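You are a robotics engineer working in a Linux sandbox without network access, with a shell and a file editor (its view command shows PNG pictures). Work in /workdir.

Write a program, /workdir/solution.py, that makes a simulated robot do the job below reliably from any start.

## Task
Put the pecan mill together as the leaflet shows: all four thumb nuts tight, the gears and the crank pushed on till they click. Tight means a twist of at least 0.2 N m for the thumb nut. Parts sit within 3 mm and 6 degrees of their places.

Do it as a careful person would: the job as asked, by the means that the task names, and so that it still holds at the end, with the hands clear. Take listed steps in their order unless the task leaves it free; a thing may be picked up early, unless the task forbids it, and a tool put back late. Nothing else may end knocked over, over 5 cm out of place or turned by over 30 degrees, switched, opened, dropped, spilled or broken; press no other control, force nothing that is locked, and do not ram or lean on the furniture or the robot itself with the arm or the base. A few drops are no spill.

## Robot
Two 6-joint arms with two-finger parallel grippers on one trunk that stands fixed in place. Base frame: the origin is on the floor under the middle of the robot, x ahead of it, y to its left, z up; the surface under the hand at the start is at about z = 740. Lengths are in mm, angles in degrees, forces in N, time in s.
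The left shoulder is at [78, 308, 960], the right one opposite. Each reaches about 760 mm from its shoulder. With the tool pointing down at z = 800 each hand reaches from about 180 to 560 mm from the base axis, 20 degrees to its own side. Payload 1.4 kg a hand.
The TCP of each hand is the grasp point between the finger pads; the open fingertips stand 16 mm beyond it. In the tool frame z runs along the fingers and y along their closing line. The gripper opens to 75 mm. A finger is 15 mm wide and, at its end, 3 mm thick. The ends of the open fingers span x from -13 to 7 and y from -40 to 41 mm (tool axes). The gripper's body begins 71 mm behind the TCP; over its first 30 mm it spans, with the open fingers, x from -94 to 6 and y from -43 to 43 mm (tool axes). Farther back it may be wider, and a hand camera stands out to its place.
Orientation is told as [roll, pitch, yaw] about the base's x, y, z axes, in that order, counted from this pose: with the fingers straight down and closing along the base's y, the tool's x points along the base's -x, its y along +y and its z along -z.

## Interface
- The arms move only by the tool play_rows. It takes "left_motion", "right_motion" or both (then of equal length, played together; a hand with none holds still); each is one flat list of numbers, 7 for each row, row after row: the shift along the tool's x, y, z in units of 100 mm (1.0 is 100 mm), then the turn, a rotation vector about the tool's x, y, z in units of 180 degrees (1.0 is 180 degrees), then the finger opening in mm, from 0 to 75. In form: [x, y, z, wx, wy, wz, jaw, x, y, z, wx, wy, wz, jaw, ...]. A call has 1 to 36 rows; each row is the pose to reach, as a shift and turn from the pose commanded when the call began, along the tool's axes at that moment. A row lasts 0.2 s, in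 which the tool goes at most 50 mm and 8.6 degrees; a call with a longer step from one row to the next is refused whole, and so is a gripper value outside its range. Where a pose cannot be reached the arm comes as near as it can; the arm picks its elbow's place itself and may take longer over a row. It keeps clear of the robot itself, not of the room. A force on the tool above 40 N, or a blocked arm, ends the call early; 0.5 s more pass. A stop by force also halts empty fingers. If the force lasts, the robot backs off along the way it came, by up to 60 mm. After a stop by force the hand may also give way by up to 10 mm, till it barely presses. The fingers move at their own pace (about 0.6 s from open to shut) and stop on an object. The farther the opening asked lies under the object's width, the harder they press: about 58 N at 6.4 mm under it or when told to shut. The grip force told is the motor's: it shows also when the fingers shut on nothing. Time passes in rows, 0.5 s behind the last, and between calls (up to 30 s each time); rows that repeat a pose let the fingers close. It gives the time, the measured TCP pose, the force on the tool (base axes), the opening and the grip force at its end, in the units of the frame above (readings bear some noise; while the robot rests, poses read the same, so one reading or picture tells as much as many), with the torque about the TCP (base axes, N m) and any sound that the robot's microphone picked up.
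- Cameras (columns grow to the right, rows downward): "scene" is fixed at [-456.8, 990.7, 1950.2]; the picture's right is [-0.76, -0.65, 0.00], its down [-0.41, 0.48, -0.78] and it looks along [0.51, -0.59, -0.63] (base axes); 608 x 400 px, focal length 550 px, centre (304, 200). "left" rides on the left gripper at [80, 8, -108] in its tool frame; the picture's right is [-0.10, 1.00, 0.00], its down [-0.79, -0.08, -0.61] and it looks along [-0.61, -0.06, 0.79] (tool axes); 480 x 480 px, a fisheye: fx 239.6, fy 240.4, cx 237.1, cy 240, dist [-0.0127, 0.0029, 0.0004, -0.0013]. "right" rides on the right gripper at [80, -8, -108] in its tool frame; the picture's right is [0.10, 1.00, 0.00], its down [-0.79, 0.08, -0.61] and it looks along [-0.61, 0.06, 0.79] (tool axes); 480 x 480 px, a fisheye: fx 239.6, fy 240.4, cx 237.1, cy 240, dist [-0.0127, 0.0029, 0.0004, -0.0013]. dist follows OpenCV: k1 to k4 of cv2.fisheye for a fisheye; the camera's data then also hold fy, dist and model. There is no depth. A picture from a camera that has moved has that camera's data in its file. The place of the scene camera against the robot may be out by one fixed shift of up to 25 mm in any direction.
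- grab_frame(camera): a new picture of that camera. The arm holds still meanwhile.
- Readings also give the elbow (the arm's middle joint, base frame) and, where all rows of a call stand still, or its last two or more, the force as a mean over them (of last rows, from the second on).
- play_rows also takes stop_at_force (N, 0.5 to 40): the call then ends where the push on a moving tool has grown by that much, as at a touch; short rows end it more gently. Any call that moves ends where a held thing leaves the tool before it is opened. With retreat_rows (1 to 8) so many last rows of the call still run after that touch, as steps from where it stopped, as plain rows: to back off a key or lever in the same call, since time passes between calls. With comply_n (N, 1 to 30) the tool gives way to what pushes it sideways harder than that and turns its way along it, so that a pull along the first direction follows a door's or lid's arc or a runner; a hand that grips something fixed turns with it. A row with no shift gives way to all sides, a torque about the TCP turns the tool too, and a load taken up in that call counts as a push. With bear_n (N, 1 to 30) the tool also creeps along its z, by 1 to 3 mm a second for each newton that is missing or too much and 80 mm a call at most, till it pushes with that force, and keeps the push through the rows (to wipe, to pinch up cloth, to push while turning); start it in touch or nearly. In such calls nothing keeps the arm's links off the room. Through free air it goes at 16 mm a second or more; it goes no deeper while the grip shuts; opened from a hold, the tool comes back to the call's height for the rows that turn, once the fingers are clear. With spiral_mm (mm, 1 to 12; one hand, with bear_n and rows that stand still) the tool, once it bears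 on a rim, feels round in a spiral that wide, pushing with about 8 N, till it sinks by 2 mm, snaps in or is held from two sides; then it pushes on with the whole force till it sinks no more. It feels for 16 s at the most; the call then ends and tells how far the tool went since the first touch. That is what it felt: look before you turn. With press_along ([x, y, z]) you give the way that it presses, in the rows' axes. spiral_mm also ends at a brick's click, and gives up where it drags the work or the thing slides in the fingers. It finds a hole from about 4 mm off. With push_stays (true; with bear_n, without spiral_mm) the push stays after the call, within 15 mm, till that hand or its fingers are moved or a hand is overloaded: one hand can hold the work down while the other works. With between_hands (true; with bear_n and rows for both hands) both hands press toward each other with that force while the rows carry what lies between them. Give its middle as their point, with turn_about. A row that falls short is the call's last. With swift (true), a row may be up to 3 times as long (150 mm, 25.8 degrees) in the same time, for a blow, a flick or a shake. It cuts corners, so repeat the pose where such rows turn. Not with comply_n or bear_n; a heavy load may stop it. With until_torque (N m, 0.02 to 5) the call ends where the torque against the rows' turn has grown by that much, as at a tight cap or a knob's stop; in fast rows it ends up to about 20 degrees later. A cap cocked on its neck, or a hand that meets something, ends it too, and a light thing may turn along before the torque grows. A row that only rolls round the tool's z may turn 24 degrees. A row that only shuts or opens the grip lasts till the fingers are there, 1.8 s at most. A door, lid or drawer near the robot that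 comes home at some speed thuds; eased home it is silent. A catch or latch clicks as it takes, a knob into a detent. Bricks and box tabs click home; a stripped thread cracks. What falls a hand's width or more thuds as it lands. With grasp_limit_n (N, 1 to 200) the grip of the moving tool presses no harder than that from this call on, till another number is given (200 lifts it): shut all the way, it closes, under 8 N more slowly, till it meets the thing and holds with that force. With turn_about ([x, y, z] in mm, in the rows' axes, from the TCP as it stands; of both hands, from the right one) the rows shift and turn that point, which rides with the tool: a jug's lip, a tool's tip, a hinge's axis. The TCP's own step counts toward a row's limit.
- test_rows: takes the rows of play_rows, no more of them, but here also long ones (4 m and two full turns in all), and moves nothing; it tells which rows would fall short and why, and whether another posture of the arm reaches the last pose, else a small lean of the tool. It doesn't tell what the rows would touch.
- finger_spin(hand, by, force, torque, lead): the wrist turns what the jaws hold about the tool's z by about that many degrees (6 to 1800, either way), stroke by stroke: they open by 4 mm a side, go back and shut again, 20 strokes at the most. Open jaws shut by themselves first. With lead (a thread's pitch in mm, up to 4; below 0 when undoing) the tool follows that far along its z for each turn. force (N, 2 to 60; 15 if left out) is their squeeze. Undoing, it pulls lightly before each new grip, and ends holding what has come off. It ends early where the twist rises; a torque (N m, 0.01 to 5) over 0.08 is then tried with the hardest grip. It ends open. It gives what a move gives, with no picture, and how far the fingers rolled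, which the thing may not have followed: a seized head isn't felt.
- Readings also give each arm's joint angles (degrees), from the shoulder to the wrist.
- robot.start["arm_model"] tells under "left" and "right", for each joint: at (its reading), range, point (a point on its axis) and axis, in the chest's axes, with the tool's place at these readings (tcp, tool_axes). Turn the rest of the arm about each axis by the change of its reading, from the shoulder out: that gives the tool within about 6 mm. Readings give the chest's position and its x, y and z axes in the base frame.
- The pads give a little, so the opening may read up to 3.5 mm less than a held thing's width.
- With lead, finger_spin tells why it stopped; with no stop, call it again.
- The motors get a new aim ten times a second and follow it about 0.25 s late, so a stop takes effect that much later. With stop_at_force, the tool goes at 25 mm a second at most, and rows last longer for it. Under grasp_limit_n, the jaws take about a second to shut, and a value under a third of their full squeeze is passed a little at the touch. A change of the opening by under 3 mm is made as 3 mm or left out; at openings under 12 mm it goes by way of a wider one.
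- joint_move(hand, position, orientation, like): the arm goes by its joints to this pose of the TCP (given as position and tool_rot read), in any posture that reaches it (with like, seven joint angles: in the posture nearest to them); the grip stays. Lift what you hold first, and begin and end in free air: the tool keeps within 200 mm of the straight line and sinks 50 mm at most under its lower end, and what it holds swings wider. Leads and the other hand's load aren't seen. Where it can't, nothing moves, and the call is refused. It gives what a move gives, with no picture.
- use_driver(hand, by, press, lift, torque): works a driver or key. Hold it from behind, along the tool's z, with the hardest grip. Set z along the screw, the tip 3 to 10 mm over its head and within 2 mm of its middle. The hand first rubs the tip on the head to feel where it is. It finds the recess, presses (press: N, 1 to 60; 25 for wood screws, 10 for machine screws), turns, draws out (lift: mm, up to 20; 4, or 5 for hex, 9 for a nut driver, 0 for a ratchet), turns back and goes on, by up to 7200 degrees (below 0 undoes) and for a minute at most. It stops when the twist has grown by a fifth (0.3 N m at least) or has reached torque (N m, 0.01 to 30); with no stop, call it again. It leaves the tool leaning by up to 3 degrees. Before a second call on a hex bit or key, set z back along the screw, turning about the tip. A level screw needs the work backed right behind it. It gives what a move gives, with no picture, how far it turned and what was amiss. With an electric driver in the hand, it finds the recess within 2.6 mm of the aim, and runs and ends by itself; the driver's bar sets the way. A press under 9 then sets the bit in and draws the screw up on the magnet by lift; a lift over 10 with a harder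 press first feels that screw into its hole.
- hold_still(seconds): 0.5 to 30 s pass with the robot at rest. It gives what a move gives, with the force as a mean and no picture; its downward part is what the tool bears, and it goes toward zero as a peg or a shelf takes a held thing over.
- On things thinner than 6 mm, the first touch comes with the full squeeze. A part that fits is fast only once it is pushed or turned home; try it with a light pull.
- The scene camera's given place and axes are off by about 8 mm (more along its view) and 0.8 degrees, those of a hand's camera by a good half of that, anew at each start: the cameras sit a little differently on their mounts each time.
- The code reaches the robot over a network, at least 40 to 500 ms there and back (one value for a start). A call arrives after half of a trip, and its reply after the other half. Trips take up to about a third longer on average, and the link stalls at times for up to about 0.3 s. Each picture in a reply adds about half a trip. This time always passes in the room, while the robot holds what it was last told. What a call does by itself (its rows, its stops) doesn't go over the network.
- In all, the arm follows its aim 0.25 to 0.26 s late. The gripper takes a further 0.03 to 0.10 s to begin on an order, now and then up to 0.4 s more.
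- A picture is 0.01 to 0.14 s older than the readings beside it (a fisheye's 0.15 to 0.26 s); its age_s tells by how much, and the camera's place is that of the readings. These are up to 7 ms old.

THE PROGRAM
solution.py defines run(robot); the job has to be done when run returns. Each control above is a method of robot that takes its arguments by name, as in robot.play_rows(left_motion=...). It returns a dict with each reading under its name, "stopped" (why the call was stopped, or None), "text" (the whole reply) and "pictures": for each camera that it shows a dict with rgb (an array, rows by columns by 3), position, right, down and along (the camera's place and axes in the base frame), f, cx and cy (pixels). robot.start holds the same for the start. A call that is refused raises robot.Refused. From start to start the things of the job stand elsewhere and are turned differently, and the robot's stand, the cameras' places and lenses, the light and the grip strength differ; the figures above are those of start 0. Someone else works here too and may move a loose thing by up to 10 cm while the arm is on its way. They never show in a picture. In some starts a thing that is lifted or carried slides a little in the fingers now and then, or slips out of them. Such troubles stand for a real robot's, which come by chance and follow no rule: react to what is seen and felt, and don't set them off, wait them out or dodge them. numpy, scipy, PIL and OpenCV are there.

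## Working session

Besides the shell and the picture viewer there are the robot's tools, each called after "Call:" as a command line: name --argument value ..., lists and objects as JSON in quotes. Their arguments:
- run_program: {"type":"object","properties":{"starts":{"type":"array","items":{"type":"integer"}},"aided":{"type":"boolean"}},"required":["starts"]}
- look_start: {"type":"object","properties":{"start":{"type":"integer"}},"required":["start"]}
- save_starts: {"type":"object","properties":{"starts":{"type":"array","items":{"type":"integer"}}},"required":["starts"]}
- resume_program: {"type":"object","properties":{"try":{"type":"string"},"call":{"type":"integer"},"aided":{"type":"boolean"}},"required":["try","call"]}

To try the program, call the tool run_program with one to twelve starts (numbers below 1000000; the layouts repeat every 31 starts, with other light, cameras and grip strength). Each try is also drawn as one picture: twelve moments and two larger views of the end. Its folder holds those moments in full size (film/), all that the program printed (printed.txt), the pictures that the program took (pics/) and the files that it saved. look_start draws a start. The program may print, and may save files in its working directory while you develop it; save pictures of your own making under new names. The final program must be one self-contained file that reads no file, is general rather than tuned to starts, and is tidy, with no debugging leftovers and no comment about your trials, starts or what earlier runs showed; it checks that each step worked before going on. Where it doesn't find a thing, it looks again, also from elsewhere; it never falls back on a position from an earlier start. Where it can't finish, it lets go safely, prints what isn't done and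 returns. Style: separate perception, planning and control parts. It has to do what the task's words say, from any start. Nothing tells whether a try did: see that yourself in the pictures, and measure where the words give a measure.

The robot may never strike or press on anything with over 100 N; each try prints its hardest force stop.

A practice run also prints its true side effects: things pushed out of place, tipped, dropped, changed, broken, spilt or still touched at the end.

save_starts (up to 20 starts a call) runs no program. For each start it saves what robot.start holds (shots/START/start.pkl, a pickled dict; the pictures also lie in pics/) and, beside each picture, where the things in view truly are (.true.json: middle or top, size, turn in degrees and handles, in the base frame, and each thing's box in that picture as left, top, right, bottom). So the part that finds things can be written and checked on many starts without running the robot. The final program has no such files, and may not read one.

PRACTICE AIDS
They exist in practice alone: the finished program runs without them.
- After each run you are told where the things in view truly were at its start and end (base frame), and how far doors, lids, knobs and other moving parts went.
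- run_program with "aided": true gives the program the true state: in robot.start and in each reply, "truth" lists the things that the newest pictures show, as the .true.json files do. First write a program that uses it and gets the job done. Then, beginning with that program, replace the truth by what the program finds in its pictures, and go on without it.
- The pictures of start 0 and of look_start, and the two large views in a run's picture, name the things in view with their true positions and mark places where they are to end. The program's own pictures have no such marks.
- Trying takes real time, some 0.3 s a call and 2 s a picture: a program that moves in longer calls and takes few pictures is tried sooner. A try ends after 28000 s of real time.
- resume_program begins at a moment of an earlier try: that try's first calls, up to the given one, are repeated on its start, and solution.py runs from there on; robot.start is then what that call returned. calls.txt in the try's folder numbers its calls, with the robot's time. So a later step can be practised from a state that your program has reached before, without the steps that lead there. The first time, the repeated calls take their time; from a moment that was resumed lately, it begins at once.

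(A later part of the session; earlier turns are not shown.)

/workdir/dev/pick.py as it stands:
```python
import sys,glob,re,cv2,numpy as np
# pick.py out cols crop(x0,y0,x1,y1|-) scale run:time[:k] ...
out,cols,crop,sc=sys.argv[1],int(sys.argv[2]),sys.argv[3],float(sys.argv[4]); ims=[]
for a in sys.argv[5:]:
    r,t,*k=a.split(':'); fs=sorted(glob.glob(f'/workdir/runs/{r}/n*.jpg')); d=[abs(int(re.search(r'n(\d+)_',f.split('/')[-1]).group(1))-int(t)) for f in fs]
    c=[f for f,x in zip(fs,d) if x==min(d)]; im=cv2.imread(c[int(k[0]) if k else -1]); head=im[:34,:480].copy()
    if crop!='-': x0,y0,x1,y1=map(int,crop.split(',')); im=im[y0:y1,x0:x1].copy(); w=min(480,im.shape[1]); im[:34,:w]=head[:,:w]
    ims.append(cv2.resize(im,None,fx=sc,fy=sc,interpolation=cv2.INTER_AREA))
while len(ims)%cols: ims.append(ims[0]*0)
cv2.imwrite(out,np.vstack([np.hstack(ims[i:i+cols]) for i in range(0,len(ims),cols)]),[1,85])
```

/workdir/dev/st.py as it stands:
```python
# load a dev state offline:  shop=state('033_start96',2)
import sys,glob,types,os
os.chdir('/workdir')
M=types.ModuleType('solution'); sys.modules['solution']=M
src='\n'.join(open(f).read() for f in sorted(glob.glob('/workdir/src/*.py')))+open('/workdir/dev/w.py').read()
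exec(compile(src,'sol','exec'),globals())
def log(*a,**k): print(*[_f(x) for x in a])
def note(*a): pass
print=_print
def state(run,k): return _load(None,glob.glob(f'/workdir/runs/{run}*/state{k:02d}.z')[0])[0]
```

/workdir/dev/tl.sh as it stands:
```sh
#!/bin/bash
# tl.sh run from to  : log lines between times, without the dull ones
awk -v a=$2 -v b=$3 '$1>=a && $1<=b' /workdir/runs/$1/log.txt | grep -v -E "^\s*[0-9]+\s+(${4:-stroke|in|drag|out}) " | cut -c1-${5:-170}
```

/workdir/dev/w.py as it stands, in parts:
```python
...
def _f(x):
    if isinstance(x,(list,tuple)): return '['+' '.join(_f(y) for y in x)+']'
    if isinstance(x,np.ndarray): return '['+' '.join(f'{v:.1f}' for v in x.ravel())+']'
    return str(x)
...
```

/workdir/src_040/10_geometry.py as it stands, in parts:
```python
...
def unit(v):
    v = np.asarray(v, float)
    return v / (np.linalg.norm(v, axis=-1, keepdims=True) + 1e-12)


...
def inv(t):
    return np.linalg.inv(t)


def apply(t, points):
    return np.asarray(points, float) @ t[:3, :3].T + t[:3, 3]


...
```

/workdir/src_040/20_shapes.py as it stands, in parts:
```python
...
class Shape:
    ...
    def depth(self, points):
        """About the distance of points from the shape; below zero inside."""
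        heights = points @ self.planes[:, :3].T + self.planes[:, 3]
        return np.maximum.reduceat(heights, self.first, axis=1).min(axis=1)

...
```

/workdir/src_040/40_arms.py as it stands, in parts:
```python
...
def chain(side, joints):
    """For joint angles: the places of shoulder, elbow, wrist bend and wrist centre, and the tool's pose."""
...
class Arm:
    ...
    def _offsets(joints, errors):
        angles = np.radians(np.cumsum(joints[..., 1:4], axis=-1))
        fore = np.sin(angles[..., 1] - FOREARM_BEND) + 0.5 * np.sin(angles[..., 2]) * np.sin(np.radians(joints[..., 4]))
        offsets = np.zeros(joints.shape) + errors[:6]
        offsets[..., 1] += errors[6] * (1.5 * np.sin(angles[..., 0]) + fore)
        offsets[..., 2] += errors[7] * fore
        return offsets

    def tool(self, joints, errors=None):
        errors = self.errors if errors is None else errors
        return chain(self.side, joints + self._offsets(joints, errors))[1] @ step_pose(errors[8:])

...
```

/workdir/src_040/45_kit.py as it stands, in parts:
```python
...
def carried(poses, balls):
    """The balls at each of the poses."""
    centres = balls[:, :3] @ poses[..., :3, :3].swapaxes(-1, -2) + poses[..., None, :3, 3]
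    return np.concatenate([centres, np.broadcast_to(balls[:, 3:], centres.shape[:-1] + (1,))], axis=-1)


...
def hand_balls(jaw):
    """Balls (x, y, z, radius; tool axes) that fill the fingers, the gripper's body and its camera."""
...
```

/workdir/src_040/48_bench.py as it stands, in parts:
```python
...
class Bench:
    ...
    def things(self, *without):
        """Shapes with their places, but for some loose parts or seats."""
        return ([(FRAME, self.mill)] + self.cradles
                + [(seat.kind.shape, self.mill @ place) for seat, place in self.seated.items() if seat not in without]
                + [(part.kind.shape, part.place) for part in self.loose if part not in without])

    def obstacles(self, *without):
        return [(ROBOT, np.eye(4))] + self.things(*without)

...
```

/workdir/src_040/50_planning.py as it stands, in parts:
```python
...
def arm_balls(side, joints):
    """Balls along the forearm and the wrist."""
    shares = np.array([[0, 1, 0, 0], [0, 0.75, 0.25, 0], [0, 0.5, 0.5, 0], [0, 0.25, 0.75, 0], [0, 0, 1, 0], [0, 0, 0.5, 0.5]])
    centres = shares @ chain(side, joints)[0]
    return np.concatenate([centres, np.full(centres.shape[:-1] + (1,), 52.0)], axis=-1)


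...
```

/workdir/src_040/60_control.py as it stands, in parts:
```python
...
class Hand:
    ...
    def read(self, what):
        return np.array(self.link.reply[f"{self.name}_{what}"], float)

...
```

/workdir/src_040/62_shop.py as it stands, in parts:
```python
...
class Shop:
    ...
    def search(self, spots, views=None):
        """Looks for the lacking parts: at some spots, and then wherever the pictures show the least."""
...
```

```bash
cd /workdir; dev/tl.sh 040_start121 660 725 "drag" 120; echo; dev/tl.sh 040_start122 610 760 "drag" 120; echo;  dev/tl.sh 040_start127 1045 1130 "drag" 120; echo; dev/tl.sh 040_start124 615 680 drag 120; python3 dev/pick.py v/a.jpg 4 150,150,810,810 0.6 040_start121:677 040_start121:680 040_start122:625 040_start122:628 040_start127:1058 040_start127:1061 040_start124:622 040_start124:626
```

```text
  660   shut [-1.7 -0.2 -1.8 -0.1 -0.2 -0.0] w 65.7
  662   held 0.77  [1.9 0.6 -1.7 1.8 3.9 2.9] w 65.7
  662 hand over black roller to grip 65
  666   held 0.69  [1.9 0.3 -2.5 0.8 4.7 3.0] w 65.7
  672   see black roller 1.35 [-0.7 -0.5 -0.3 -3.6 -0.0 -1.5]
  674   see black roller 1.35 [-0.4 0.7 0.0 -0.9 -0.0 0.2]
  681   shut [-0.4 -0.2 -0.4 -0.1 0.1 -0.4] w 70.7
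  685 TROUBLE the fingers have missed the black roller @put_in>fetch>regrasp>hand_over>seize
  687 hand over black roller to grip 65
  689   held 0.63  [1.9 0.5 -1.8 1.5 4.1 2.9] w 65.7
  690   see black roller 1.34 [-0.4 -0.7 -0.3 -4.0 -0.0 -1.7]
  693   see black roller 1.27 [-0.9 -0.1 -0.4 -1.5 -0.0 0.6]
  696   shut [2.4 0.3 -0.5 -0.2 0.1 0.1] w 70.7
  700 TROUBLE the fingers have missed the black roller @put_in>fetch>regrasp>hand_over>seize
  702 hand over black roller to grip 65
  704   held 0.64  [1.8 0.4 -2.1 1.2 4.2 3.0] w 65.7
  705   see black roller 1.31 [-1.7 -1.0 -0.5 -4.3 -0.1 -1.4]
  707   see black roller 1.28 [-0.6 0.6 -0.1 -0.5 -0.0 0.3]
  717   shut [0.1 -0.8 -0.8 -0.1 0.2 0.5] w 65.4

  615   held 0.55  [3.7 0.3 -2.0 0.8 -0.8 0.9] w 35.3
  621   see black roller 1.11 [2.6 0.3 -0.4 1.0 -0.1 -0.7]
  623   see black roller 1.14 [0.2 0.6 0.7 0.7 0.0 -1.2]
  632   shut [0.0 1.0 1.2 -0.2 0.3 -0.2] w 70.8
  636 TROUBLE the fingers have missed the black roller @put_in>fetch>regrasp>hand_over>seize
  638 hand over black roller to grip 65
  640   held 0.64  [3.5 0.3 -2.1 0.7 -1.1 0.8] w 35.3
  642   see black roller 1.29 [0.4 0.2 0.8 -0.6 0.0 -1.1]
  644   see black roller 1.23 [0.6 0.9 0.3 1.1 0.0 -2.1]
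  651   shut [-0.6 1.1 1.0 -0.1 0.1 0.2] w 70.8
  655 TROUBLE the fingers have missed the black roller @put_in>fetch>regrasp>hand_over>seize
  657 hand over black roller to grip 65
  658   held 0.63  [3.5 0.3 -2.0 0.7 -1.2 0.7] w 35.3
  660   see black roller 1.25 [0.5 -0.3 0.3 -0.1 -0.0 -1.3]
  662   see black roller 1.25 [0.6 2.2 0.1 0.9 -0.0 -2.3]
  673   shut [-0.6 1.1 0.7 0.1 -0.1 -0.0] w 70.8
  677 TROUBLE the fingers have missed the black roller @put_in>fetch>regrasp>hand_over>seize
  679 put back black roller
  716 search 0 3 [] doubtful []
  744 search 1 9 [] doubtful []

 1049   held 0.54  [4.2 -0.1 -1.1 -0.5 0.2 -0.4] w 35.4
 1054   see black roller 1.08 [0.5 3.3 0.1 0.1 0.0 -2.0]
 1057   see black roller 1.09 [-0.3 0.9 -0.5 -4.0 -0.0 -1.9]
 1064   shut [0.0 -1.1 -1.2 0.2 0.1 0.3] w 71.1
 1068 TROUBLE the fingers have missed the black roller @put_in>fetch>regrasp>hand_over>seize
 1070 hand over black roller to grip 65
 1072   held 0.39  [3.6 -0.4 3.4 -0.5 3.4 -0.4] w 35.2
 1073   see black roller 1.12 [-1.3 1.0 -0.9 2.8 -0.1 -1.5]
 1076   see black roller 1.17 [0.2 -0.5 -0.4 -0.8 -0.0 -1.2]
 1083   shut [0.3 -1.3 -0.8 0.1 0.0 -0.0] w 71.0
 1087 TROUBLE the fingers have missed the black roller @put_in>fetch>regrasp>hand_over>seize
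 1089 hand over black roller to grip 65
 1091   held 0.45  [5.9 -0.2 2.7 0.4 4.3 0.4] w 35.2
 1092   see black roller 0.89 [0.4 3.5 -0.4 -0.4 0.0 -1.7]
 1095   see black roller 1.0 [-2.3 -0.5 -2.2 3.9 -0.1 -0.8]
 1102   shut [0.5 -0.7 -0.9 0.2 0.0 0.2] w 71.0
 1106 TROUBLE the fingers have missed the black roller @put_in>fetch>regrasp>hand_over>seize
 1108 put back black roller

  623   see black roller 1.63 [-0.2 3.8 0.4 0.5 -0.0 0.1]
  625   see black roller 1.43 [-0.8 -0.6 -0.3 0.6 0.0 0.9]
  631   shut [-0.1 -0.6 -0.4 0.0 -0.1 -0.4] w 70.7
  635 TROUBLE the fingers have missed the black roller @put_in>fetch>take>seize
  637 take black roller [563.0 224.0 769.0] 1 cost 0.9 jaw 75.0 z [0.0 -0.2 -1.0]
  644   see black roller 1.57 [-1.1 -0.6 0.6 0.1 -0.0 -0.9]
  646   see black roller 1.57 [3.2 -1.5 -0.2 0.5 -0.0 -0.4]
  652   shut [0.9 -0.8 -1.3 0.1 0.7 -0.4] w 70.8
  656 TROUBLE the fingers have missed the black roller @put_in>fetch>take>seize
  658 take black roller [561.0 222.0 770.0] 1 cost 1.0 jaw 75.0 z [0.0 0.1 -1.0]
  660   see black roller 1.69 [0.4 1.6 0.0 0.3 -0.0 -1.3]
  662   see black roller 1.66 [-2.6 -0.5 0.9 0.3 0.0 -0.4]
  668   shut [1.2 -0.2 0.8 -0.0 0.1 0.0] w 65.7
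  670   held 0.74  [-0.0 -0.1 -4.6 0.3 1.6 -0.5] w 65.7
  670 hand over black roller to grip 65
  680   held 0.8  [0.2 -0.5 -5.0 -0.8 2.1 -1.7] w 65.7
```

View /workdir/v/a.jpg

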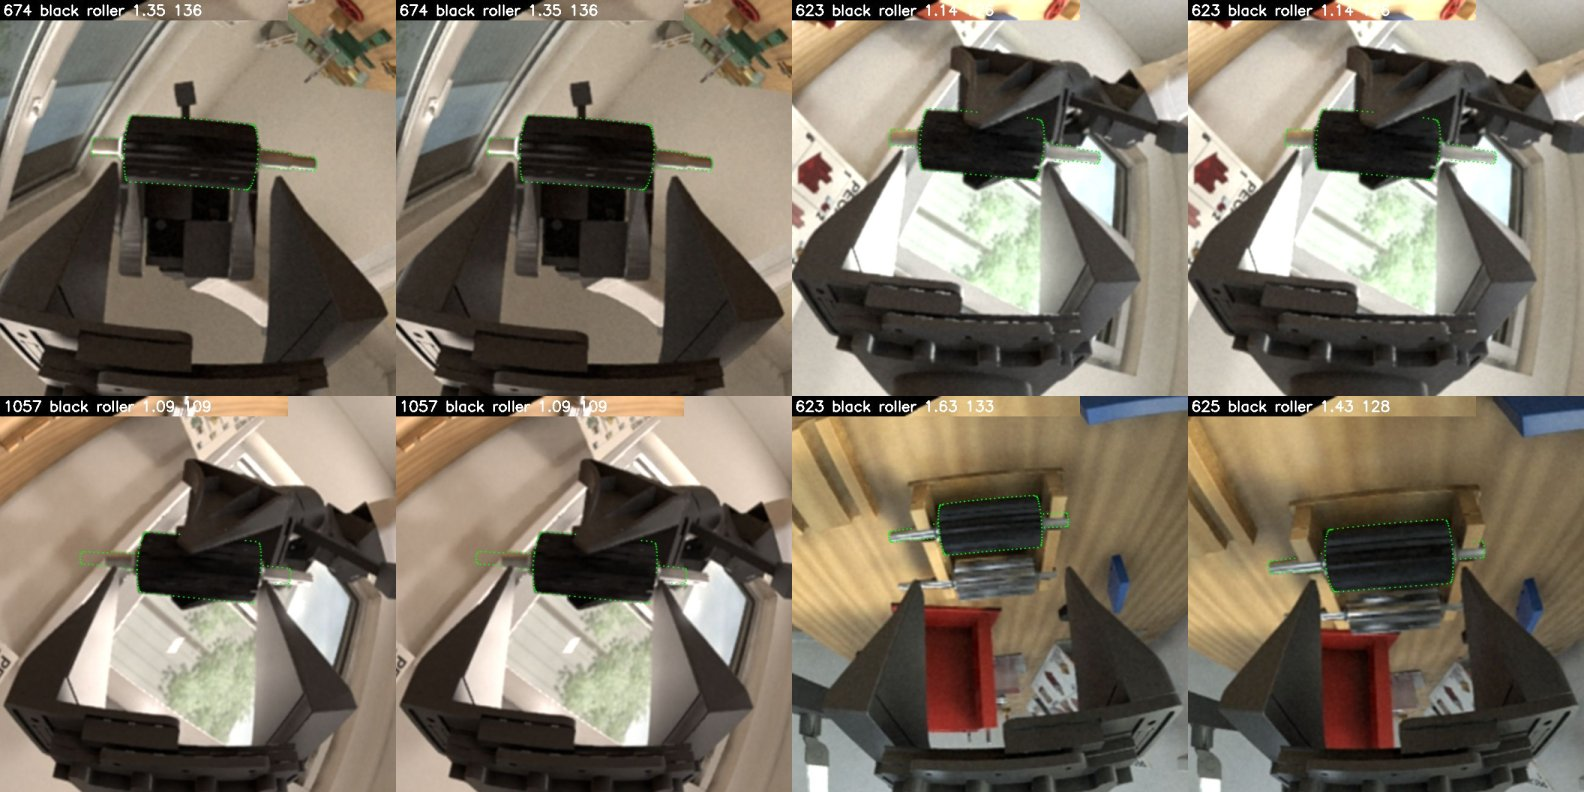

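```bash
cd /workdir; dev/tl.sh 040_start126 250 700 "drag|in|mill|held|stroke" 175 | cut -c1-175 | head -50; grep STOP runs/040_start126/log.txt | cut -c1-135 | sed -n '3,8p'; dev/tl.sh 040_start127 3160 3195 "drag|in|mill|held|stroke" 175
```

```text
  259   see catch box 1.33 [2.7 -0.7 -0.3 -0.1 -0.1 -0.4]
  261   see catch box 1.19 [-1.4 0.7 0.5 0.5 0.2 0.2]
  265   shut [0.7 0.2 -0.5 -0.1 0.3 -0.2] w 3.2
  267   STOP left at [1.6 16.2 133.9 -8.6 72.6 -23.2] rows [1.6 22.3 135.6 -17.1 72.1 -23.3] [1.6 15.5 133.6 -8.5 72.1 -23.3] [stopped in row 8 (left hand): the held thing lef
  267 TROUBLE the left arm stopped: stopped in row 8 (left hand): the held thing left the tool; the commanded pose is now the measured one @put_in>fetch>take>glide>follow>play
  291 search 0 3 [[catch box [398.0 233.0 740.0] 1.38]] doubtful []
  291 take catch box [398.0 233.0 740.0] 1 cost 1.5 jaw 17.2 z [0.5 -0.3 -0.8]
  296   see catch box 1.32 [1.6 0.3 -0.6 -0.2 -0.1 -0.4]
  298   see catch box 1.17 [-0.4 1.5 0.2 0.1 0.2 -0.1]
  302   shut [1.5 -0.1 -0.5 0.3 0.2 -0.2] w 3.3
  304 lay catch box [592.0 60.0 740.0]
  315   down [0.7 -0.7 -1.3 0.3 0.0 -0.1]
  320 take catch box [592.0 60.0 740.0] -1 cost 6.8 jaw 17.2 z [0.3 0.6 -0.8]
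  333   see catch box 1.35 [-0.8 -5.0 -3.2 -0.3 -0.3 -0.2]
  335   see catch box 1.09 [2.6 0.0 -3.6 -0.6 -0.7 1.5]
  338   shut [0.2 -0.9 0.2 0.3 -0.2 -0.2] w 3.2
  340 insert catch box right z [-0.5 0.3 -0.8]
  367   mouth [0.8 -118.1 30.1] [TRUE [[0.6 -119.1 30.0] -2 1 [747.0 792.0]]]
  380   probe 0 18.7 [1.3 12.3 2.7]
  393   probe 0 23.3 [1.1 13.8 2.2]
  406   probe 0 16.7 [1.0 16.7 2.4]
  420   probe 0 24.1 [2.3 11.7 2.4]
  432   probe 0 13.2 [0.7 19.1 2.5]
  447   probe 0 16.2 [0.3 16.7 2.2]
  461   probe 0 15.4 [1.1 20.3 2.1]
  476   probe 0 15.5 [2.0 19.6 2.2]
  491   probe 0 14.8 [1.3 21.3 4.5]
  506   probe 0 15.6 [3.0 20.0 5.0]
  510   STOP right at [39.7 44.5 88.1 64.5 52.6 -111.0] rows [40.7 46.3 87.2 57.2 52.4 -111.2] [38.5 39.1 99.2 53.4 52.8 -113.3] [stops so far: 1 stopped in row 4 (right hand)
  510 TROUBLE the right arm stopped: stopped in row 4 (right hand): the arm was blocked (forearm on something outside); the commanded pose is now the measured one @put_in>inse
  510 insert catch box right z [-0.5 0.3 -0.8]
  529   mouth [-0.6 -118.2 33.7] [TRUE [[-3.0 -118.9 32.0] -2 4 [748.0 796.0]]]
  538   probe 0 32.7 [3.7 11.2 3.3]
  550   probe 0 11.7 [1.7 13.9 3.4]
  562   probe 0 -11.4 [2.3 15.2 5.2]
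  569   confirm catch box 1.06 [-0.0 0.4 -0.4 -0.9 0.3 -0.1] [TRUE [[-0.5 -63.2 30.0] -1 0 [748.0 792.0]]]
  569 STEP 3 sliding the catch box home calls 202 cpu 47
  576 push left [0.2 0.3 -0.9] 1.1
  588   confirm catch box 1.29 [-0.5 -41.8 -0.4 -0.6 -0.4 -1.6] [TRUE [[-0.5 -63.2 30.0] -1 0 [748.0 792.0]]]
  598   confirm catch box 1.03 [-0.6 -0.0 -1.5 0.4 0.3 0.0] [TRUE [[-0.3 -21.5 30.0] 0 0 [748.0 792.0]]]
  598   pushed -2.2 [-0.6 -0.0 -1.5 0.4 0.3 0.0]
  598 STEP 4 putting the white bearing in calls 212 cpu 47
  598 take white bearing [200.0 468.0 740.0] 1 cost 3.4 jaw 31.2 z [-0.4 -0.4 -0.8]
  609   see white bearing 1.48 [0.8 0.5 0.2 0.3 -0.0 0.2]
  612   see white bearing 1.52 [1.6 0.5 0.4 0.2 -0.0 -0.4]
  622   shut [1.8 -1.3 -7.3 0.6 -0.0 -0.1] w 31.5
  626 TROUBLE the fingers have missed the white bearing @put_in>fetch>take>seize
  627 take white bearing [202.0 470.0 741.0] 1 cost 3.3 jaw 31.2 z [-0.4 -0.4 -0.8]
  629   see white bearing 1.54 [-0.7 -0.9 0.1 -0.1 0.1 -0.1]
  632   see white bearing 1.55 [0.9 0.6 0.2 0.1 -0.0 0.0]
  966   STOP left at [23.6 14.0 138.1 42.9 97.3 -49.2] rows [23.7 18.3 137.7 46.3 97.4 -48.6] [22.7 23.6 141.7 37.2 97.5 -49.8] [stops 
  977   STOP left at [17.6 23.8 140.4 33.9 97.0 -47.5] rows [20.3 27.3 143.3 36.4 95.8 -47.6] [19.8 27.8 143.6 34.7 95.9 -48.1] [left h
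  984   STOP left at [18.9 20.4 138.8 37.0 96.3 -47.1] rows [20.6 19.8 136.1 47.4 96.6 -46.9] [19.7 24.3 141.3 38.0 96.9 -47.8] [stops 
  991   STOP left at [18.8 20.6 138.8 37.7 96.7 -47.4] rows [20.8 19.5 136.5 47.4 96.6 -46.1] [19.6 24.2 141.5 37.9 96.9 -47.8] [stops 
 1104   STOP left at [17.9 22.9 140.2 34.0 96.3 -47.8] rows [20.1 24.7 141.8 38.1 96.2 -48.0] [19.2 26.6 143.0 34.2 96.1 -48.3] [stops 
 1112   STOP left at [18.7 20.4 140.2 33.8 96.4 -47.4] rows [20.5 24.4 142.3 38.0 95.9 -47.4] [19.5 26.2 143.7 33.9 96.0 -48.0] [stops 
 3163   confirm black gear 0.89 [-0.8 -0.4 -0.4 -0.4 0.3 0.0] [TRUE [[-18.0 -63.3 114.0] -179 90 [833.0 876.0]]]
 3163 STEP 20 putting the brass gear in calls 1209 cpu 146
 3163 take brass gear [352.0 -335.0 740.0] -1 cost 3.8 jaw 34 z [-0.0 -0.3 -0.9]
 3176   see brass gear 0.96 [2.7 2.1 -0.0 -0.0 -0.0 -0.1]
 3178   see brass gear 1.04 [1.2 -1.9 -0.0 0.1 0.1 -0.2]
 3184   STOP right at [14.0 27.2 124.5 27.8 108.8 -76.0] rows [10.5 34.2 126.2 31.7 110.3 -76.8] [10.4 34.6 126.4 30.2 110.4 -77.0] [stops so far: 1 stopped in row 7 (right ha
 3184 TROUBLE the right arm stopped: stopped in row 7 (right hand): the arm was blocked (forearm on something outside); the commanded pose is now the measured one @put_in>fetc
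 3186 take brass gear [356.0 -335.0 740.0] -1 cost 3.8 jaw 34 z [-0.0 -0.3 -0.9]
 3188   STOP right at [14.8 26.4 121.0 43.5 108.8 -72.5] rows [15.5 23.3 121.6 39.3 108.5 -73.0] [14.6 26.2 120.6 43.6 108.5 -72.2] [stops so far: 2 stopped in row 5 (right ha
 3190 TROUBLE the right arm stopped: stopped in row 5 (right hand): the arm was blocked; the commanded pose is now the measured one @put_in>fetch>take>close_in>go>travel>follo
 3192 take brass gear [356.0 -335.0 740.0] -1 cost 3.8 jaw 34 z [-0.0 -0.3 -0.9]
 3194   see brass gear 0.98 [-0.7 0.8 -0.0 -0.1 0.0 -0.3]
```

View /workdir/runs/040_start126/film.png

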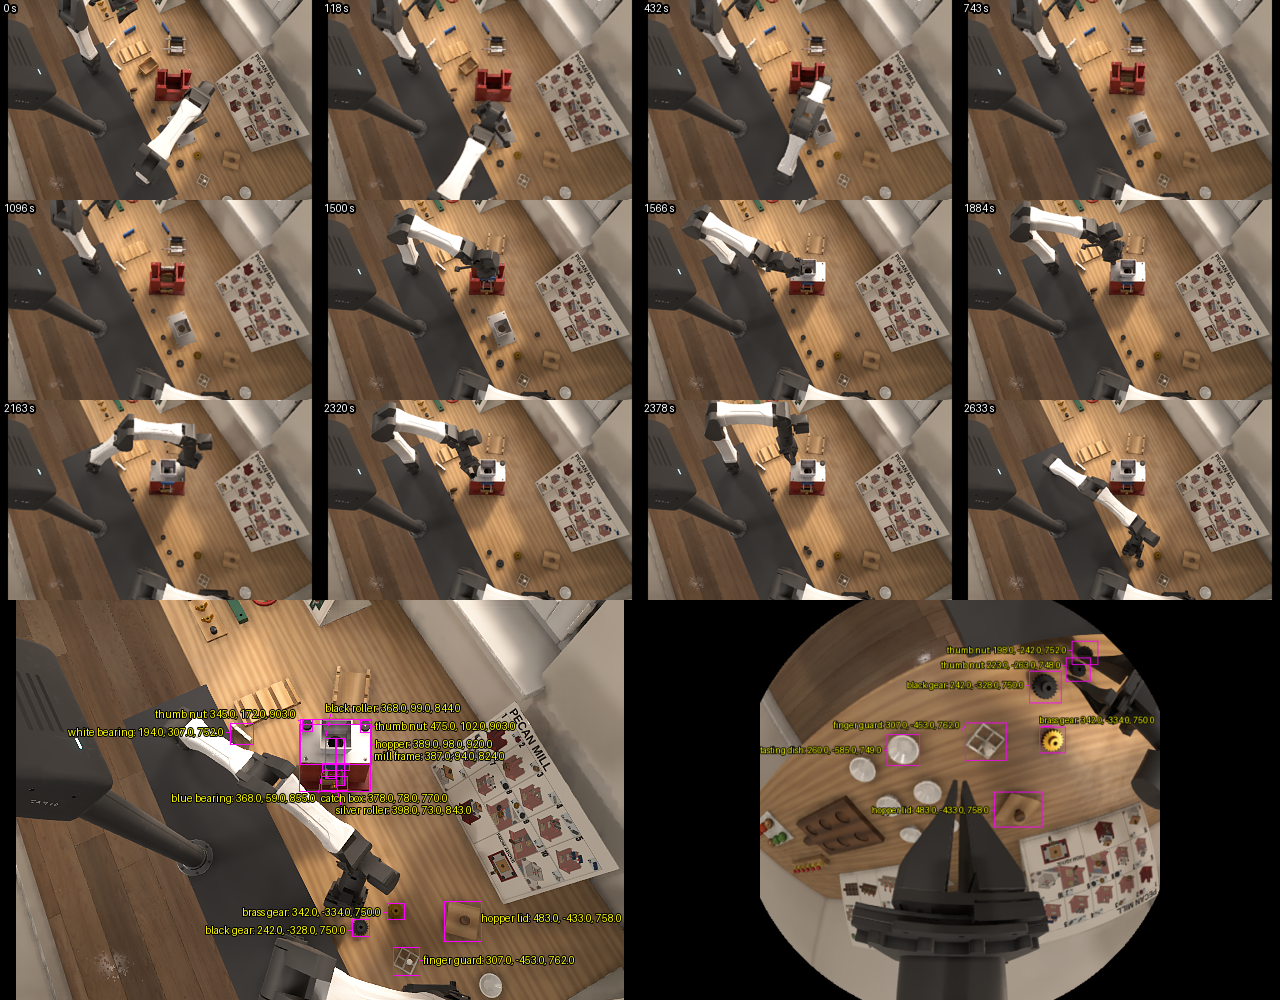

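```bash
cd /workdir; grep -h "forearm" runs/0[23]*/log.txt runs/040*/log.txt | grep STOP | wc -l; cat > dev/fa.py <<'EOF'
exec(open('/workdir/dev/st.py').read())
import re
for f in sorted(glob.glob('runs/03[5-9]*/log.txt')+glob.glob('runs/040*/log.txt')):
    k=None
    for l in open(f):
        m=re.search(r'STEP (\d+)',l)
        if m: k=int(m.group(1))
        m=re.search(r'STOP (left|right) at \[(.*?)\] rows \[(.*?)\] \[(.*?)\](.*)',l)
        if m: last=(l[:5],m.group(1),np.array(m.group(2).split(),float))
        if 'TROUBLE' in l and 'blocked' in l:
            try: shop=state(f.split('/')[1],k)
            except Exception as e: print(f,'nostate'); continue
            hand=[h for h in shop.hands if h.name==last[1]][0]; j=last[2]; tool=hand.arm.tool(j)
            balls=np.vstack([carried(tool,hand_balls(30)),arm_balls(hand.side,j)]); out=[]
            for shape,place in shop.bench.obstacles():
                d=shape.depth(apply(inv(place),balls[:,:3]))-balls[:,3]
                out.append((d.min(),len(balls)-d.argmin(),apply(place,shape.centre).round(),balls[d.argmin()].round()))
            out.sort(key=lambda o:o[0])
            print(f[5:17],last[0],last[1][0],j,re.search(r'blocked( \(.*?\))?',l).group(1),'tcp',tool[:3,3].round(),[(round(o[0]),o[1],_f(o[2])) for o in out[:2]])
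EOF
python3 dev/fa.py 2>&1 | cut -c1-260
```

```text
11
038_start107   333 r [ 21.2   2.9 135.5  12.5  85.5  70.4] None tcp [ 367. -118.  877.] [(11, np.int64(74), '[400.0 -101.0 826.0]'), (59, np.int64(3), '[40.0 0.0 1255.0]')]
038_start109  2510 l [ 23.3  12.1 113.6   7.8  60.1 -38.8] None tcp [454.  74. 936.] [(1, np.int64(64), '[493.0 77.0 919.0]'), (30, np.int64(63), '[428.0 134.0 903.0]')]
040_start124   878 l [ 16.   77.6  32.2  28.5  67.9 -61.2] None tcp [682. 113. 773.] [(-6, np.int64(134), '[703.0 100.0 757.0]'), (18, np.int64(8), '[560.0 223.0 753.0]')]
040_start126   510 r [  39.7   44.5   88.1   64.5   52.6 -111. ]  (forearm on something outside) tcp [302. -19. 802.] [(8, np.int64(7), '[324.0 -181.0 770.0]'), (28, np.int64(32), '[380.0 90.0 826.0]')]
040_start126   966 l [ 23.6  14.  138.1  42.9  97.3 -49.2]  (forearm on something outside) tcp [229. 282. 813.] [(24, np.int64(29), '[382.0 90.0 826.0]'), (28, np.int64(20), '[40.0 0.0 1255.0]')]
040_start126   984 l [ 18.9  20.4 138.8  37.   96.3 -47.1]  (forearm on something outside) tcp [227. 293. 786.] [(18, np.int64(1), '[382.0 90.0 826.0]'), (23, np.int64(153), '[166.0 322.0 753.0]')]
040_start126   991 l [ 18.8  20.6 138.8  37.7  96.7 -47.4] None tcp [225. 295. 787.] [(19, np.int64(1), '[382.0 90.0 826.0]'), (22, np.int64(153), '[166.0 322.0 753.0]')]
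040_start126  1104 l [ 17.9  22.9 140.2  34.   96.3 -47.8]  (forearm on something outside) tcp [222. 298. 774.] [(10, np.int64(1), '[382.0 90.0 826.0]'), (20, np.int64(8), '[40.0 0.0 1255.0]')]
040_start126  1112 l [ 18.7  20.4 140.2  33.8  96.4 -47.4]  (forearm on something outside) tcp [229. 293. 779.] [(19, np.int64(1), '[382.0 90.0 826.0]'), (22, np.int64(8), '[40.0 0.0 1255.0]')]
040_start126  1119 l [ 20.2  18.4 136.3  40.6  95.7 -45.4] None tcp [234. 284. 799.] [(16, np.int64(29), '[382.0 90.0 826.0]'), (26, np.int64(153), '[166.0 322.0 753.0]')]
040_start126  1125 l [ 20.5  18.4 136.7  37.5  96.  -45.7] None tcp [243. 280. 794.] [(10, np.int64(29), '[382.0 90.0 826.0]'), (32, np.int64(8), '[40.0 0.0 1255.0]')]
040_start126  1238 l [ 19.8  18.9 137.3  40.5  95.8 -45.3]  (forearm on something outside) tcp [227. 288. 797.] [(13, np.int64(1), '[382.0 90.0 826.0]'), (21, np.int64(153), '[166.0 322.0 753.0]')]
040_start126  1244 l [ 21.8  16.9 135.3  43.7  95.9 -45.2] None tcp [233. 279. 809.] [(15, np.int64(29), '[382.0 90.0 826.0]'), (29, np.int64(8), '[40.0 0.0 1255.0]')]
040_start127  3184 r [ 14.   27.2 124.5  27.8 108.8 -76. ]  (forearm on something outside) tcp [ 386. -309.  795.] [(3, np.int64(32), '[474.0 -119.0 826.0]'), (7, np.int64(2), '[480.0 -119.0 919.0]')]
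040_start127  3188 r [ 14.8  26.4 121.   43.5 108.8 -72.5] None tcp [ 353. -313.  814.] [(0, np.int64(1), '[480.0 -119.0 919.0]'), (21, np.int64(32), '[437.0 -194.0 903.0]')]
040_start127  3203 r [ 13.9  27.1 124.4  29.2 109.1 -75.7]  (forearm on something outside) tcp [ 382. -311.  796.] [(6, np.int64(32), '[474.0 -119.0 826.0]'), (7, np.int64(2), '[480.0 -119.0 919.0]')]
040_start127  3216 r [ 14.   27.1 124.1  29.9 108.9 -75.9]  (forearm on something outside) tcp [ 382. -310.  797.] [(6, np.int64(32), '[474.0 -119.0 826.0]'), (8, np.int64(1), '[480.0 -119.0 919.0]')]
040_start127  3293 r [ 13.8  27.4 123.8  29.4 109.2 -75.3]  (forearm on something outside) tcp [ 384. -311.  797.] [(3, np.int64(32), '[474.0 -119.0 826.0]'), (8, np.int64(2), '[480.0 -119.0 919.0]')]
040_start127  3306 r [ 14.   27.2 123.8  30.1 109.1 -75.2]  (forearm on something outside) tcp [ 382. -310.  798.] [(5, np.int64(32), '[474.0 -119.0 826.0]'), (7, np.int64(1), '[480.0 -119.0 919.0]')]
```

View /workdir/runs/040_start127/film.png

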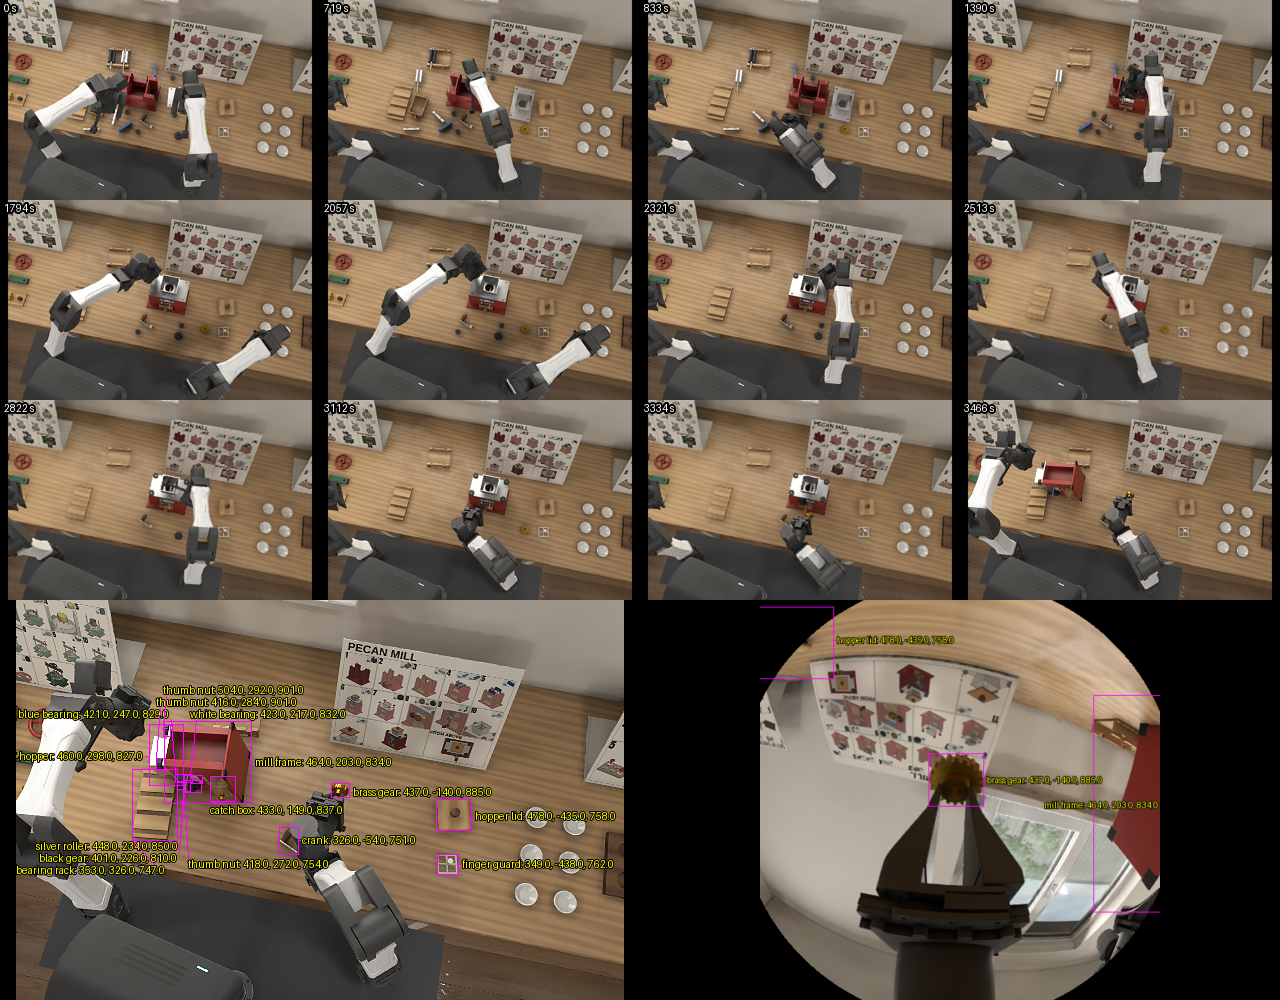

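```bash
cd /workdir; dev/tl.sh 040_start127 3334 3466 "drag|in|stroke" 200 | tail -22; cat > dev/fa2.py <<'EOF'
exec(open('/workdir/dev/st.py').read())
cases=[('040_start126',2,1,[39.7,44.5,88.1,64.5,52.6,-111.]),('040_start126',5,0,[23.6,14.,138.1,42.9,97.3,-49.2]),('040_start126',5,0,[18.9,20.4,138.8,37.,96.3,-47.1]),('040_start126',5,0,[17.9,22.9,140.2,34.,96.3,-47.8]),('040_start126',5,0,[19.8,18.9,137.3,40.5,95.8,-45.3]),('040_start127',20,1,[14.,27.2,124.5,27.8,108.8,-76.]),('040_start127',20,1,[14.8,26.4,121.,43.5,108.8,-72.5])]
for r,k,h,j in cases:
    shop=state(r,k); hand=shop.hands[h]; j=np.array(j); jt=j+hand.arm._offsets(j,hand.arm.errors); L=chain(hand.side,jt)[0]
    u=unit(L[3]-L[2]); out=unit((L[2]-L[0])*(1,1,0)); n=np.cross(Z,out); w=np.cross(u,n)
    best=[]
    for shape,place in shop.bench.things():
        p=apply(place,np.vstack([shape.points,shape.corners])); loc=np.c_[(p-L[3])@u,(p-L[3])@w,(p-L[3])@n]
        for c in ([0,60,0],[-74,0,0],[0,0,0]):
            d=np.linalg.norm(loc-c,axis=1); best.append((round(d.min()),c,loc[d.argmin()].round()))
    print(r,'w.out',round(w@out,1),[min(b for b in best if b[1]==c) for c in ([0,60,0],[-74,0,0],[0,0,0])])
EOF
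python3 dev/fa2.py; python3 - <<'EOF'
import cv2,glob
fs=sorted(glob.glob('/workdir/runs/040_start126/film/*')); print([f.split('/')[-1] for f in fs])
im=cv2.imread(fs[2]); im2=cv2.imread(fs[-3]); print(im.shape)
cv2.imwrite('/workdir/v/a.jpg',cv2.resize(cv2.hconcat([im[60:400,200:500],cv2.imread(fs[11])[60:400,200:500]]),None,fx=2,fy=2,interpolation=cv2.INTER_CUBIC))
EOF
```

```text
 3372   probe -3 24.3 [2.2 0.1 -0.6]
 3380   probe 6 26.2 [-7.7 -2.5 1.2]
 3388   probe 0 22.8 [1.5 -1.5 -2.2]
 3396   probe -6 26.3 [4.2 1.2 1.3]
 3398   out 36.7
 3400   held 0.53  [-1.4 -0.3 -0.8 -0.1 1.0 -0.0] w 18.7
 3400   mill right 0.65 [-3.7 -2.2 1.7 -0.2 0.8 -2.1]
 3408   held 0.53  [-1.2 -0.2 -0.9 -0.1 1.2 -0.0] w 18.7
 3408   mill right 0.63 [-2.0 -0.3 1.7 -0.0 0.6 -1.7]
 3410   mouth [22.7 -108.9 111.5] [TRUE [[21.8 -109.6 112.0] -165 88 [831.0 874.0]]]
 3423   probe 0 11.9 [-0.6 -0.9 -1.0]
 3430   probe 3 9.3 [-0.4 -1.0 -3.5]
 3435   braces 2 short -4.1 
 3442   mill left 0.65 [3.1 -1.7 0.2 -0.4 -0.1 0.2]
 3452   press 8 True [-1.2 -0.1 0.3] [-8.2 1.1 -0.8] [-5.5 -0.5 -5.1] 
 3453   STOP right at [41.7 14.7 149.1 -39.6 135.1 7.0] rows [40.6 14.1 147.0 -46.1 136.0 6.6] [40.3 13.9 146.5 -48.0 136.2 6.6] [right hand out of reach, approached as far as the arm can: row 5 (row 
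 3454   STOP right at [41.7 14.7 149.1 -39.6 135.1 7.0] rows [41.7 14.6 149.0 -39.9 135.2 7.0] [41.7 14.4 148.9 -40.5 135.5 7.0] [right hand out of reach, approached as far as the arm can: row 3 (row 
 3455   STOP right at [41.7 14.7 149.0 -39.6 135.1 7.1] rows [41.4 14.6 148.5 -41.1 135.3 7.0] [40.4 14.3 146.9 -45.6 135.7 6.7] [right hand out of reach, approached as far as the arm can: row 1 (row 
 3457   STOP right at [41.7 14.7 149.0 -39.6 135.1 7.1] rows [41.7 14.6 149.0 -39.8 135.2 7.0] [41.7 14.4 148.9 -40.5 135.5 7.0] [right hand out of reach, approached as far as the arm can: row 3 (row 
 3462   STOP left at [-4.3 12.4 91.6 49.0 77.6 -25.0] rows [45.7 40.7 78.2 33.6 61.7 -36.0] [-42.0 0.3 104.3 68.7 89.5 -15.3] [stops so far: 6 stopped in row 25 (left hand): the held thing left the to
 3462 TROUBLE the left arm stopped: stopped in row 25 (left hand): the held thing left the tool; the commanded pose is now the measured one @put_in>press_home>park>go>travel>follow>play
 3466 CRASH Traceback (most recent call last):
040_start126 w.out 0.9 [(39, [0, 60, 0], array([15., 91., 20.])), (128, [-74, 0, 0], array([15., 90., 21.])), (94, [0, 0, 0], array([15., 90., 21.]))]
040_start126 w.out 1.0 [(38, [0, 60, 0], array([27., 87., -2.])), (133, [-74, 0, 0], array([27., 87., -2.])), (91, [0, 0, 0], array([27., 87., -2.]))]
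040_start126 w.out 1.0 [(29, [0, 60, 0], array([ 22.,  72., -16.])), (109, [-74, 0, 0], array([ -0.,  76., -26.])), (77, [0, 0, 0], array([ 22.,  72., -16.]))]
040_start126 w.out 1.0 [(25, [0, 60, 0], array([  7.,  72., -21.])), (101, [-74, 0, 0], array([-15.,  76., -31.])), (76, [0, 0, 0], array([  7.,  72., -21.]))]
040_start126 w.out 1.0 [(28, [0, 60, 0], array([  9.,  77., -20.])), (115, [-74, 0, 0], array([ 10.,  76., -22.])), (79, [0, 0, 0], array([ 10.,  76., -22.]))]
['00_0s.png', '01_118s.png', '02_432s.png', '03_743s.png', '04_1096s.png', '05_1500s.png', '06_1566s.png', '07_1884s.png', '08_2163s.png', '09_2320s.png', '10_2378s.png', '11_2633s.png']
(400, 640, 3)Traceback (most recent call last):
  File "/workdir/dev/fa2.py", line 11, in <module>
    print(r,'w.out',round(w@out,1),[min(b for b in best if b[1]==c) for c in ([0,60,0],[-74,0,0],[0,0,0])])
                                    ~~~^^^^^^^^^^^^^^^^^^^^^^^^^^^^
ValueError: The truth value of an array with more than one element is ambiguous. Use a.any() or a.all()
```

View /workdir/v/a.jpg

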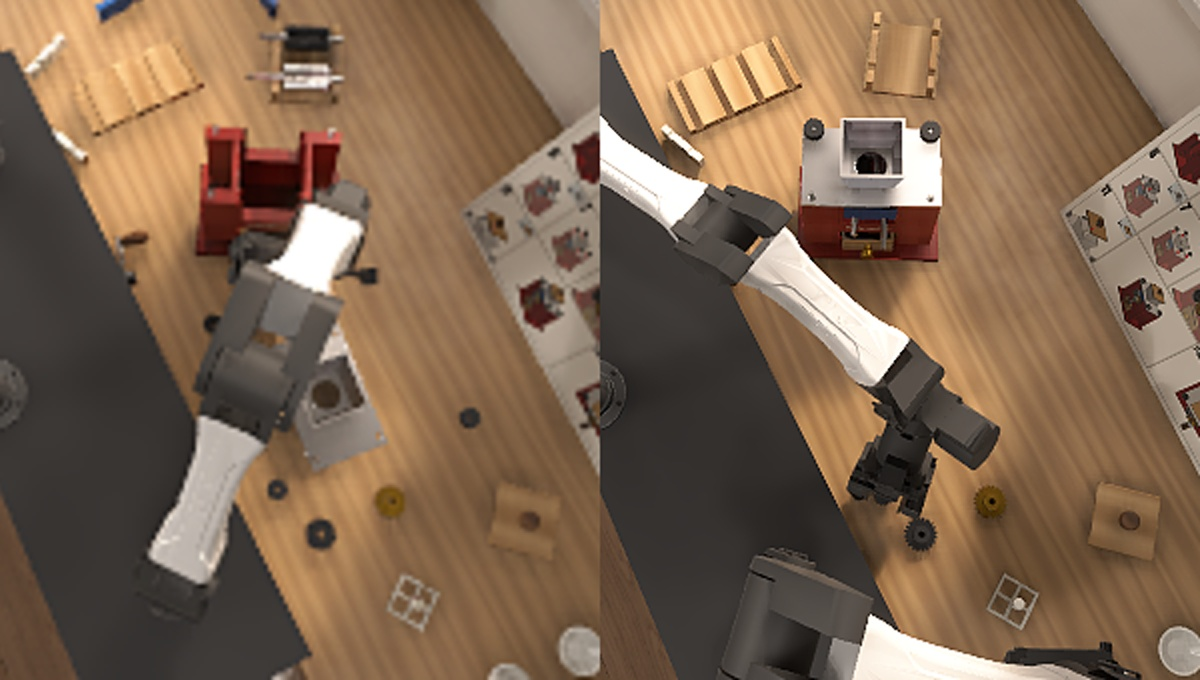

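```bash
cd /workdir; grep " 3453   STOP" runs/040_start127/log.txt | cut -c150-600; grep -h "out of reach" runs/040*/log.txt | grep STOP | sed 's/.*approached as far as the arm can//' | cut -c1-200 | sort | uniq -c | head; dev/tl.sh 040_start130 130 1260 "drag|in|stroke|held|see|mill|shut|down|probe" 120 | cut -c1-120 | head -70
```

```text
each, approached as far as the arm can: row 5 (row 5: the arm would meet the other arm; short by 3.0 mm and 1.0 degrees) stops so far: 6]
      1 : row 1 (row 1: the arm would meet the other arm; short by 10.0 mm and 2.0 degrees) stops so far: 6]
      1 : row 1 (row 1: the arm would meet the robot's body; short by 6.0 mm and 1.0 degrees) stops so far: 2]
      1 : row 2 (row 2: the arm would meet the other arm; short by 6.0 mm and 1.0 degrees)]
      2 : row 3 (row 3: the arm would meet the other arm; short by 4.0 mm and 1.0 degrees) stops so far: 6]
      1 : row 5 (row 5: the arm would meet the other arm; short by 3.0 mm and 1.0 degrees) stops so far: 6]
      1 : row 6 (row 6: the arm would meet the robot's body; short by 3.0 mm and 0.0 degrees) stops so far: 10]
  168 lay catch box [628.0 420.0 740.0]
  184 take white bearing [400.0 68.0 741.0] -1 cost 1.3 jaw 24 z [0.0 0.0 -1.0]
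  202 lay white bearing [424.0 -48.0 740.0]
  267 shove [480.0 100.0] -90 14 []
  333 shove [480.0 100.0] -90 3 []
  366 shove [481.0 95.0] -91 2 []
  366 STEP 2 putting the catch box in calls 208 cpu 47
  366 take catch box [628.0 420.0 740.0] 1 cost 1.2 jaw 17.2 z [0.5 0.4 -0.8]
  386 lay catch box [628.0 420.0 740.0]
  400 take catch box [628.0 420.0 740.0] 1 cost 1.2 jaw 17.2 z [0.5 0.4 -0.8]
  413 lay catch box [628.0 420.0 740.0]
  426 take catch box [628.0 420.0 740.0] 1 cost 1.2 jaw 17.2 z [0.5 0.4 -0.8]
  437 lay catch box [628.0 420.0 740.0]
  451 take catch box [628.0 420.0 740.0] 1 cost 1.2 jaw 17.2 z [0.5 0.4 -0.8]
  462 TROUBLE no good grip on the catch box is to be had @put_in>fetch
  462 lay catch box [664.0 456.0 740.0]
  476 shove [480.0 50.0] -75 5 [white bearing black gear]
  476 take white bearing [424.0 -48.0 740.0] -1 cost 1.3 jaw 24 z [0.0 -0.0 -1.0]
  503 lay white bearing [424.0 -156.0 740.0]
  516 take black gear [426.0 -92.0 740.0] -1 cost 1.2 jaw 34 z [0.4 0.2 -0.9]
  535 TROUBLE the black gear sits askew in the right hand @recover>stand_mill>move_aside>take>check_hold
  535 put back black gear
  576 search 0 3 [[black gear [436.0 -87.0 740.0] 1.21]] doubtful []
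  576 take catch box [664.0 456.0 740.0] 1 cost 1.8 jaw 17.2 z [0.3 0.6 -0.8]
  596 lay catch box [628.0 420.0 740.0]
  611 take catch box [628.0 420.0 740.0] 1 cost 1.2 jaw 17.2 z [0.5 0.4 -0.8]
  622 lay catch box [628.0 420.0 740.0]
  635 take catch box [628.0 420.0 740.0] 1 cost 1.2 jaw 17.2 z [0.5 0.4 -0.8]
  646 lay catch box [628.0 420.0 740.0]
  659 take catch box [628.0 420.0 740.0] 1 cost 1.2 jaw 17.2 z [0.5 0.4 -0.8]
  670 TROUBLE no good grip on the catch box is to be had @put_in>fetch
  670 put back catch box
  698 search 0 3 [[catch box [626.0 421.0 740.0] 1.32]] doubtful []
  698 shove [480.0 50.0] -75 5 [black gear]
  698 take black gear [436.0 -87.0 740.0] -1 cost 1.2 jaw 34 z [0.4 0.3 -0.9]
  732 TROUBLE the black gear sits askew in the right hand @recover>stand_mill>move_aside>take>check_hold
  780 put back black gear
  828 search 0 3 [[black gear [445.0 -82.0 740.0] 1.22]] doubtful []
  828 take catch box [626.0 421.0 740.0] 1 cost 1.2 jaw 17.2 z [0.5 0.4 -0.8]
  848 lay catch box [628.0 420.0 740.0]
  862 take catch box [628.0 420.0 740.0] 1 cost 1.2 jaw 17.2 z [0.5 0.4 -0.8]
  873 lay catch box [628.0 420.0 740.0]
  887 take catch box [628.0 420.0 740.0] 1 cost 1.2 jaw 17.2 z [0.5 0.4 -0.8]
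  898 lay catch box [628.0 420.0 740.0]
  911 take catch box [628.0 420.0 740.0] 1 cost 1.2 jaw 17.2 z [0.5 0.4 -0.8]
  922 TROUBLE no good grip on the catch box is to be had @put_in>fetch
  922 lay catch box [664.0 456.0 740.0]
  936 shove [480.0 50.0] -75 5 [black gear]
  936 take black gear [445.0 -82.0 740.0] -1 cost 1.2 jaw 34 z [0.4 0.2 -0.9]
  970 lay black gear [436.0 -108.0 740.0]
 1022 shove [479.0 54.0] -75 2 []
 1022 take catch box [664.0 456.0 740.0] 1 cost 1.8 jaw 17.2 z [0.3 0.6 -0.8]
 1041 lay catch box [628.0 420.0 740.0]
 1057 take catch box [628.0 420.0 740.0] 1 cost 1.2 jaw 17.2 z [0.5 0.4 -0.8]
 1068 lay catch box [628.0 420.0 740.0]
 1081 take catch box [628.0 420.0 740.0] 1 cost 1.2 jaw 17.2 z [0.5 0.4 -0.8]
 1093 lay catch box [628.0 420.0 740.0]
 1106 take catch box [628.0 420.0 740.0] 1 cost 1.2 jaw 17.2 z [0.5 0.4 -0.8]
 1117 TROUBLE no good grip on the catch box is to be had @put_in>fetch
 1117 put back catch box
 1146 search 0 3 [[catch box [627.0 422.0 740.0] 1.33]] doubtful []
 1146 shove [480.0 -75.0] -90 9 [white bearing black gear brass gear]
 1146 take white bearing [424.0 -156.0 740.0] 1 cost 1.3 jaw 24 z [0.6 -0.2 -0.8]
 1178 lay white bearing [616.0 96.0 740.0]
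 1195 take black gear [436.0 -108.0 740.0] 1 cost 2.1 jaw 34 z [0.2 0.0 -1.0]
 1220 lay black gear [436.0 192.0 740.0]
 1245 take brass gear [514.0 -138.0 740.0] -1 cost 1.3 jaw 34 z [0.5 0.1 -0.9]
```

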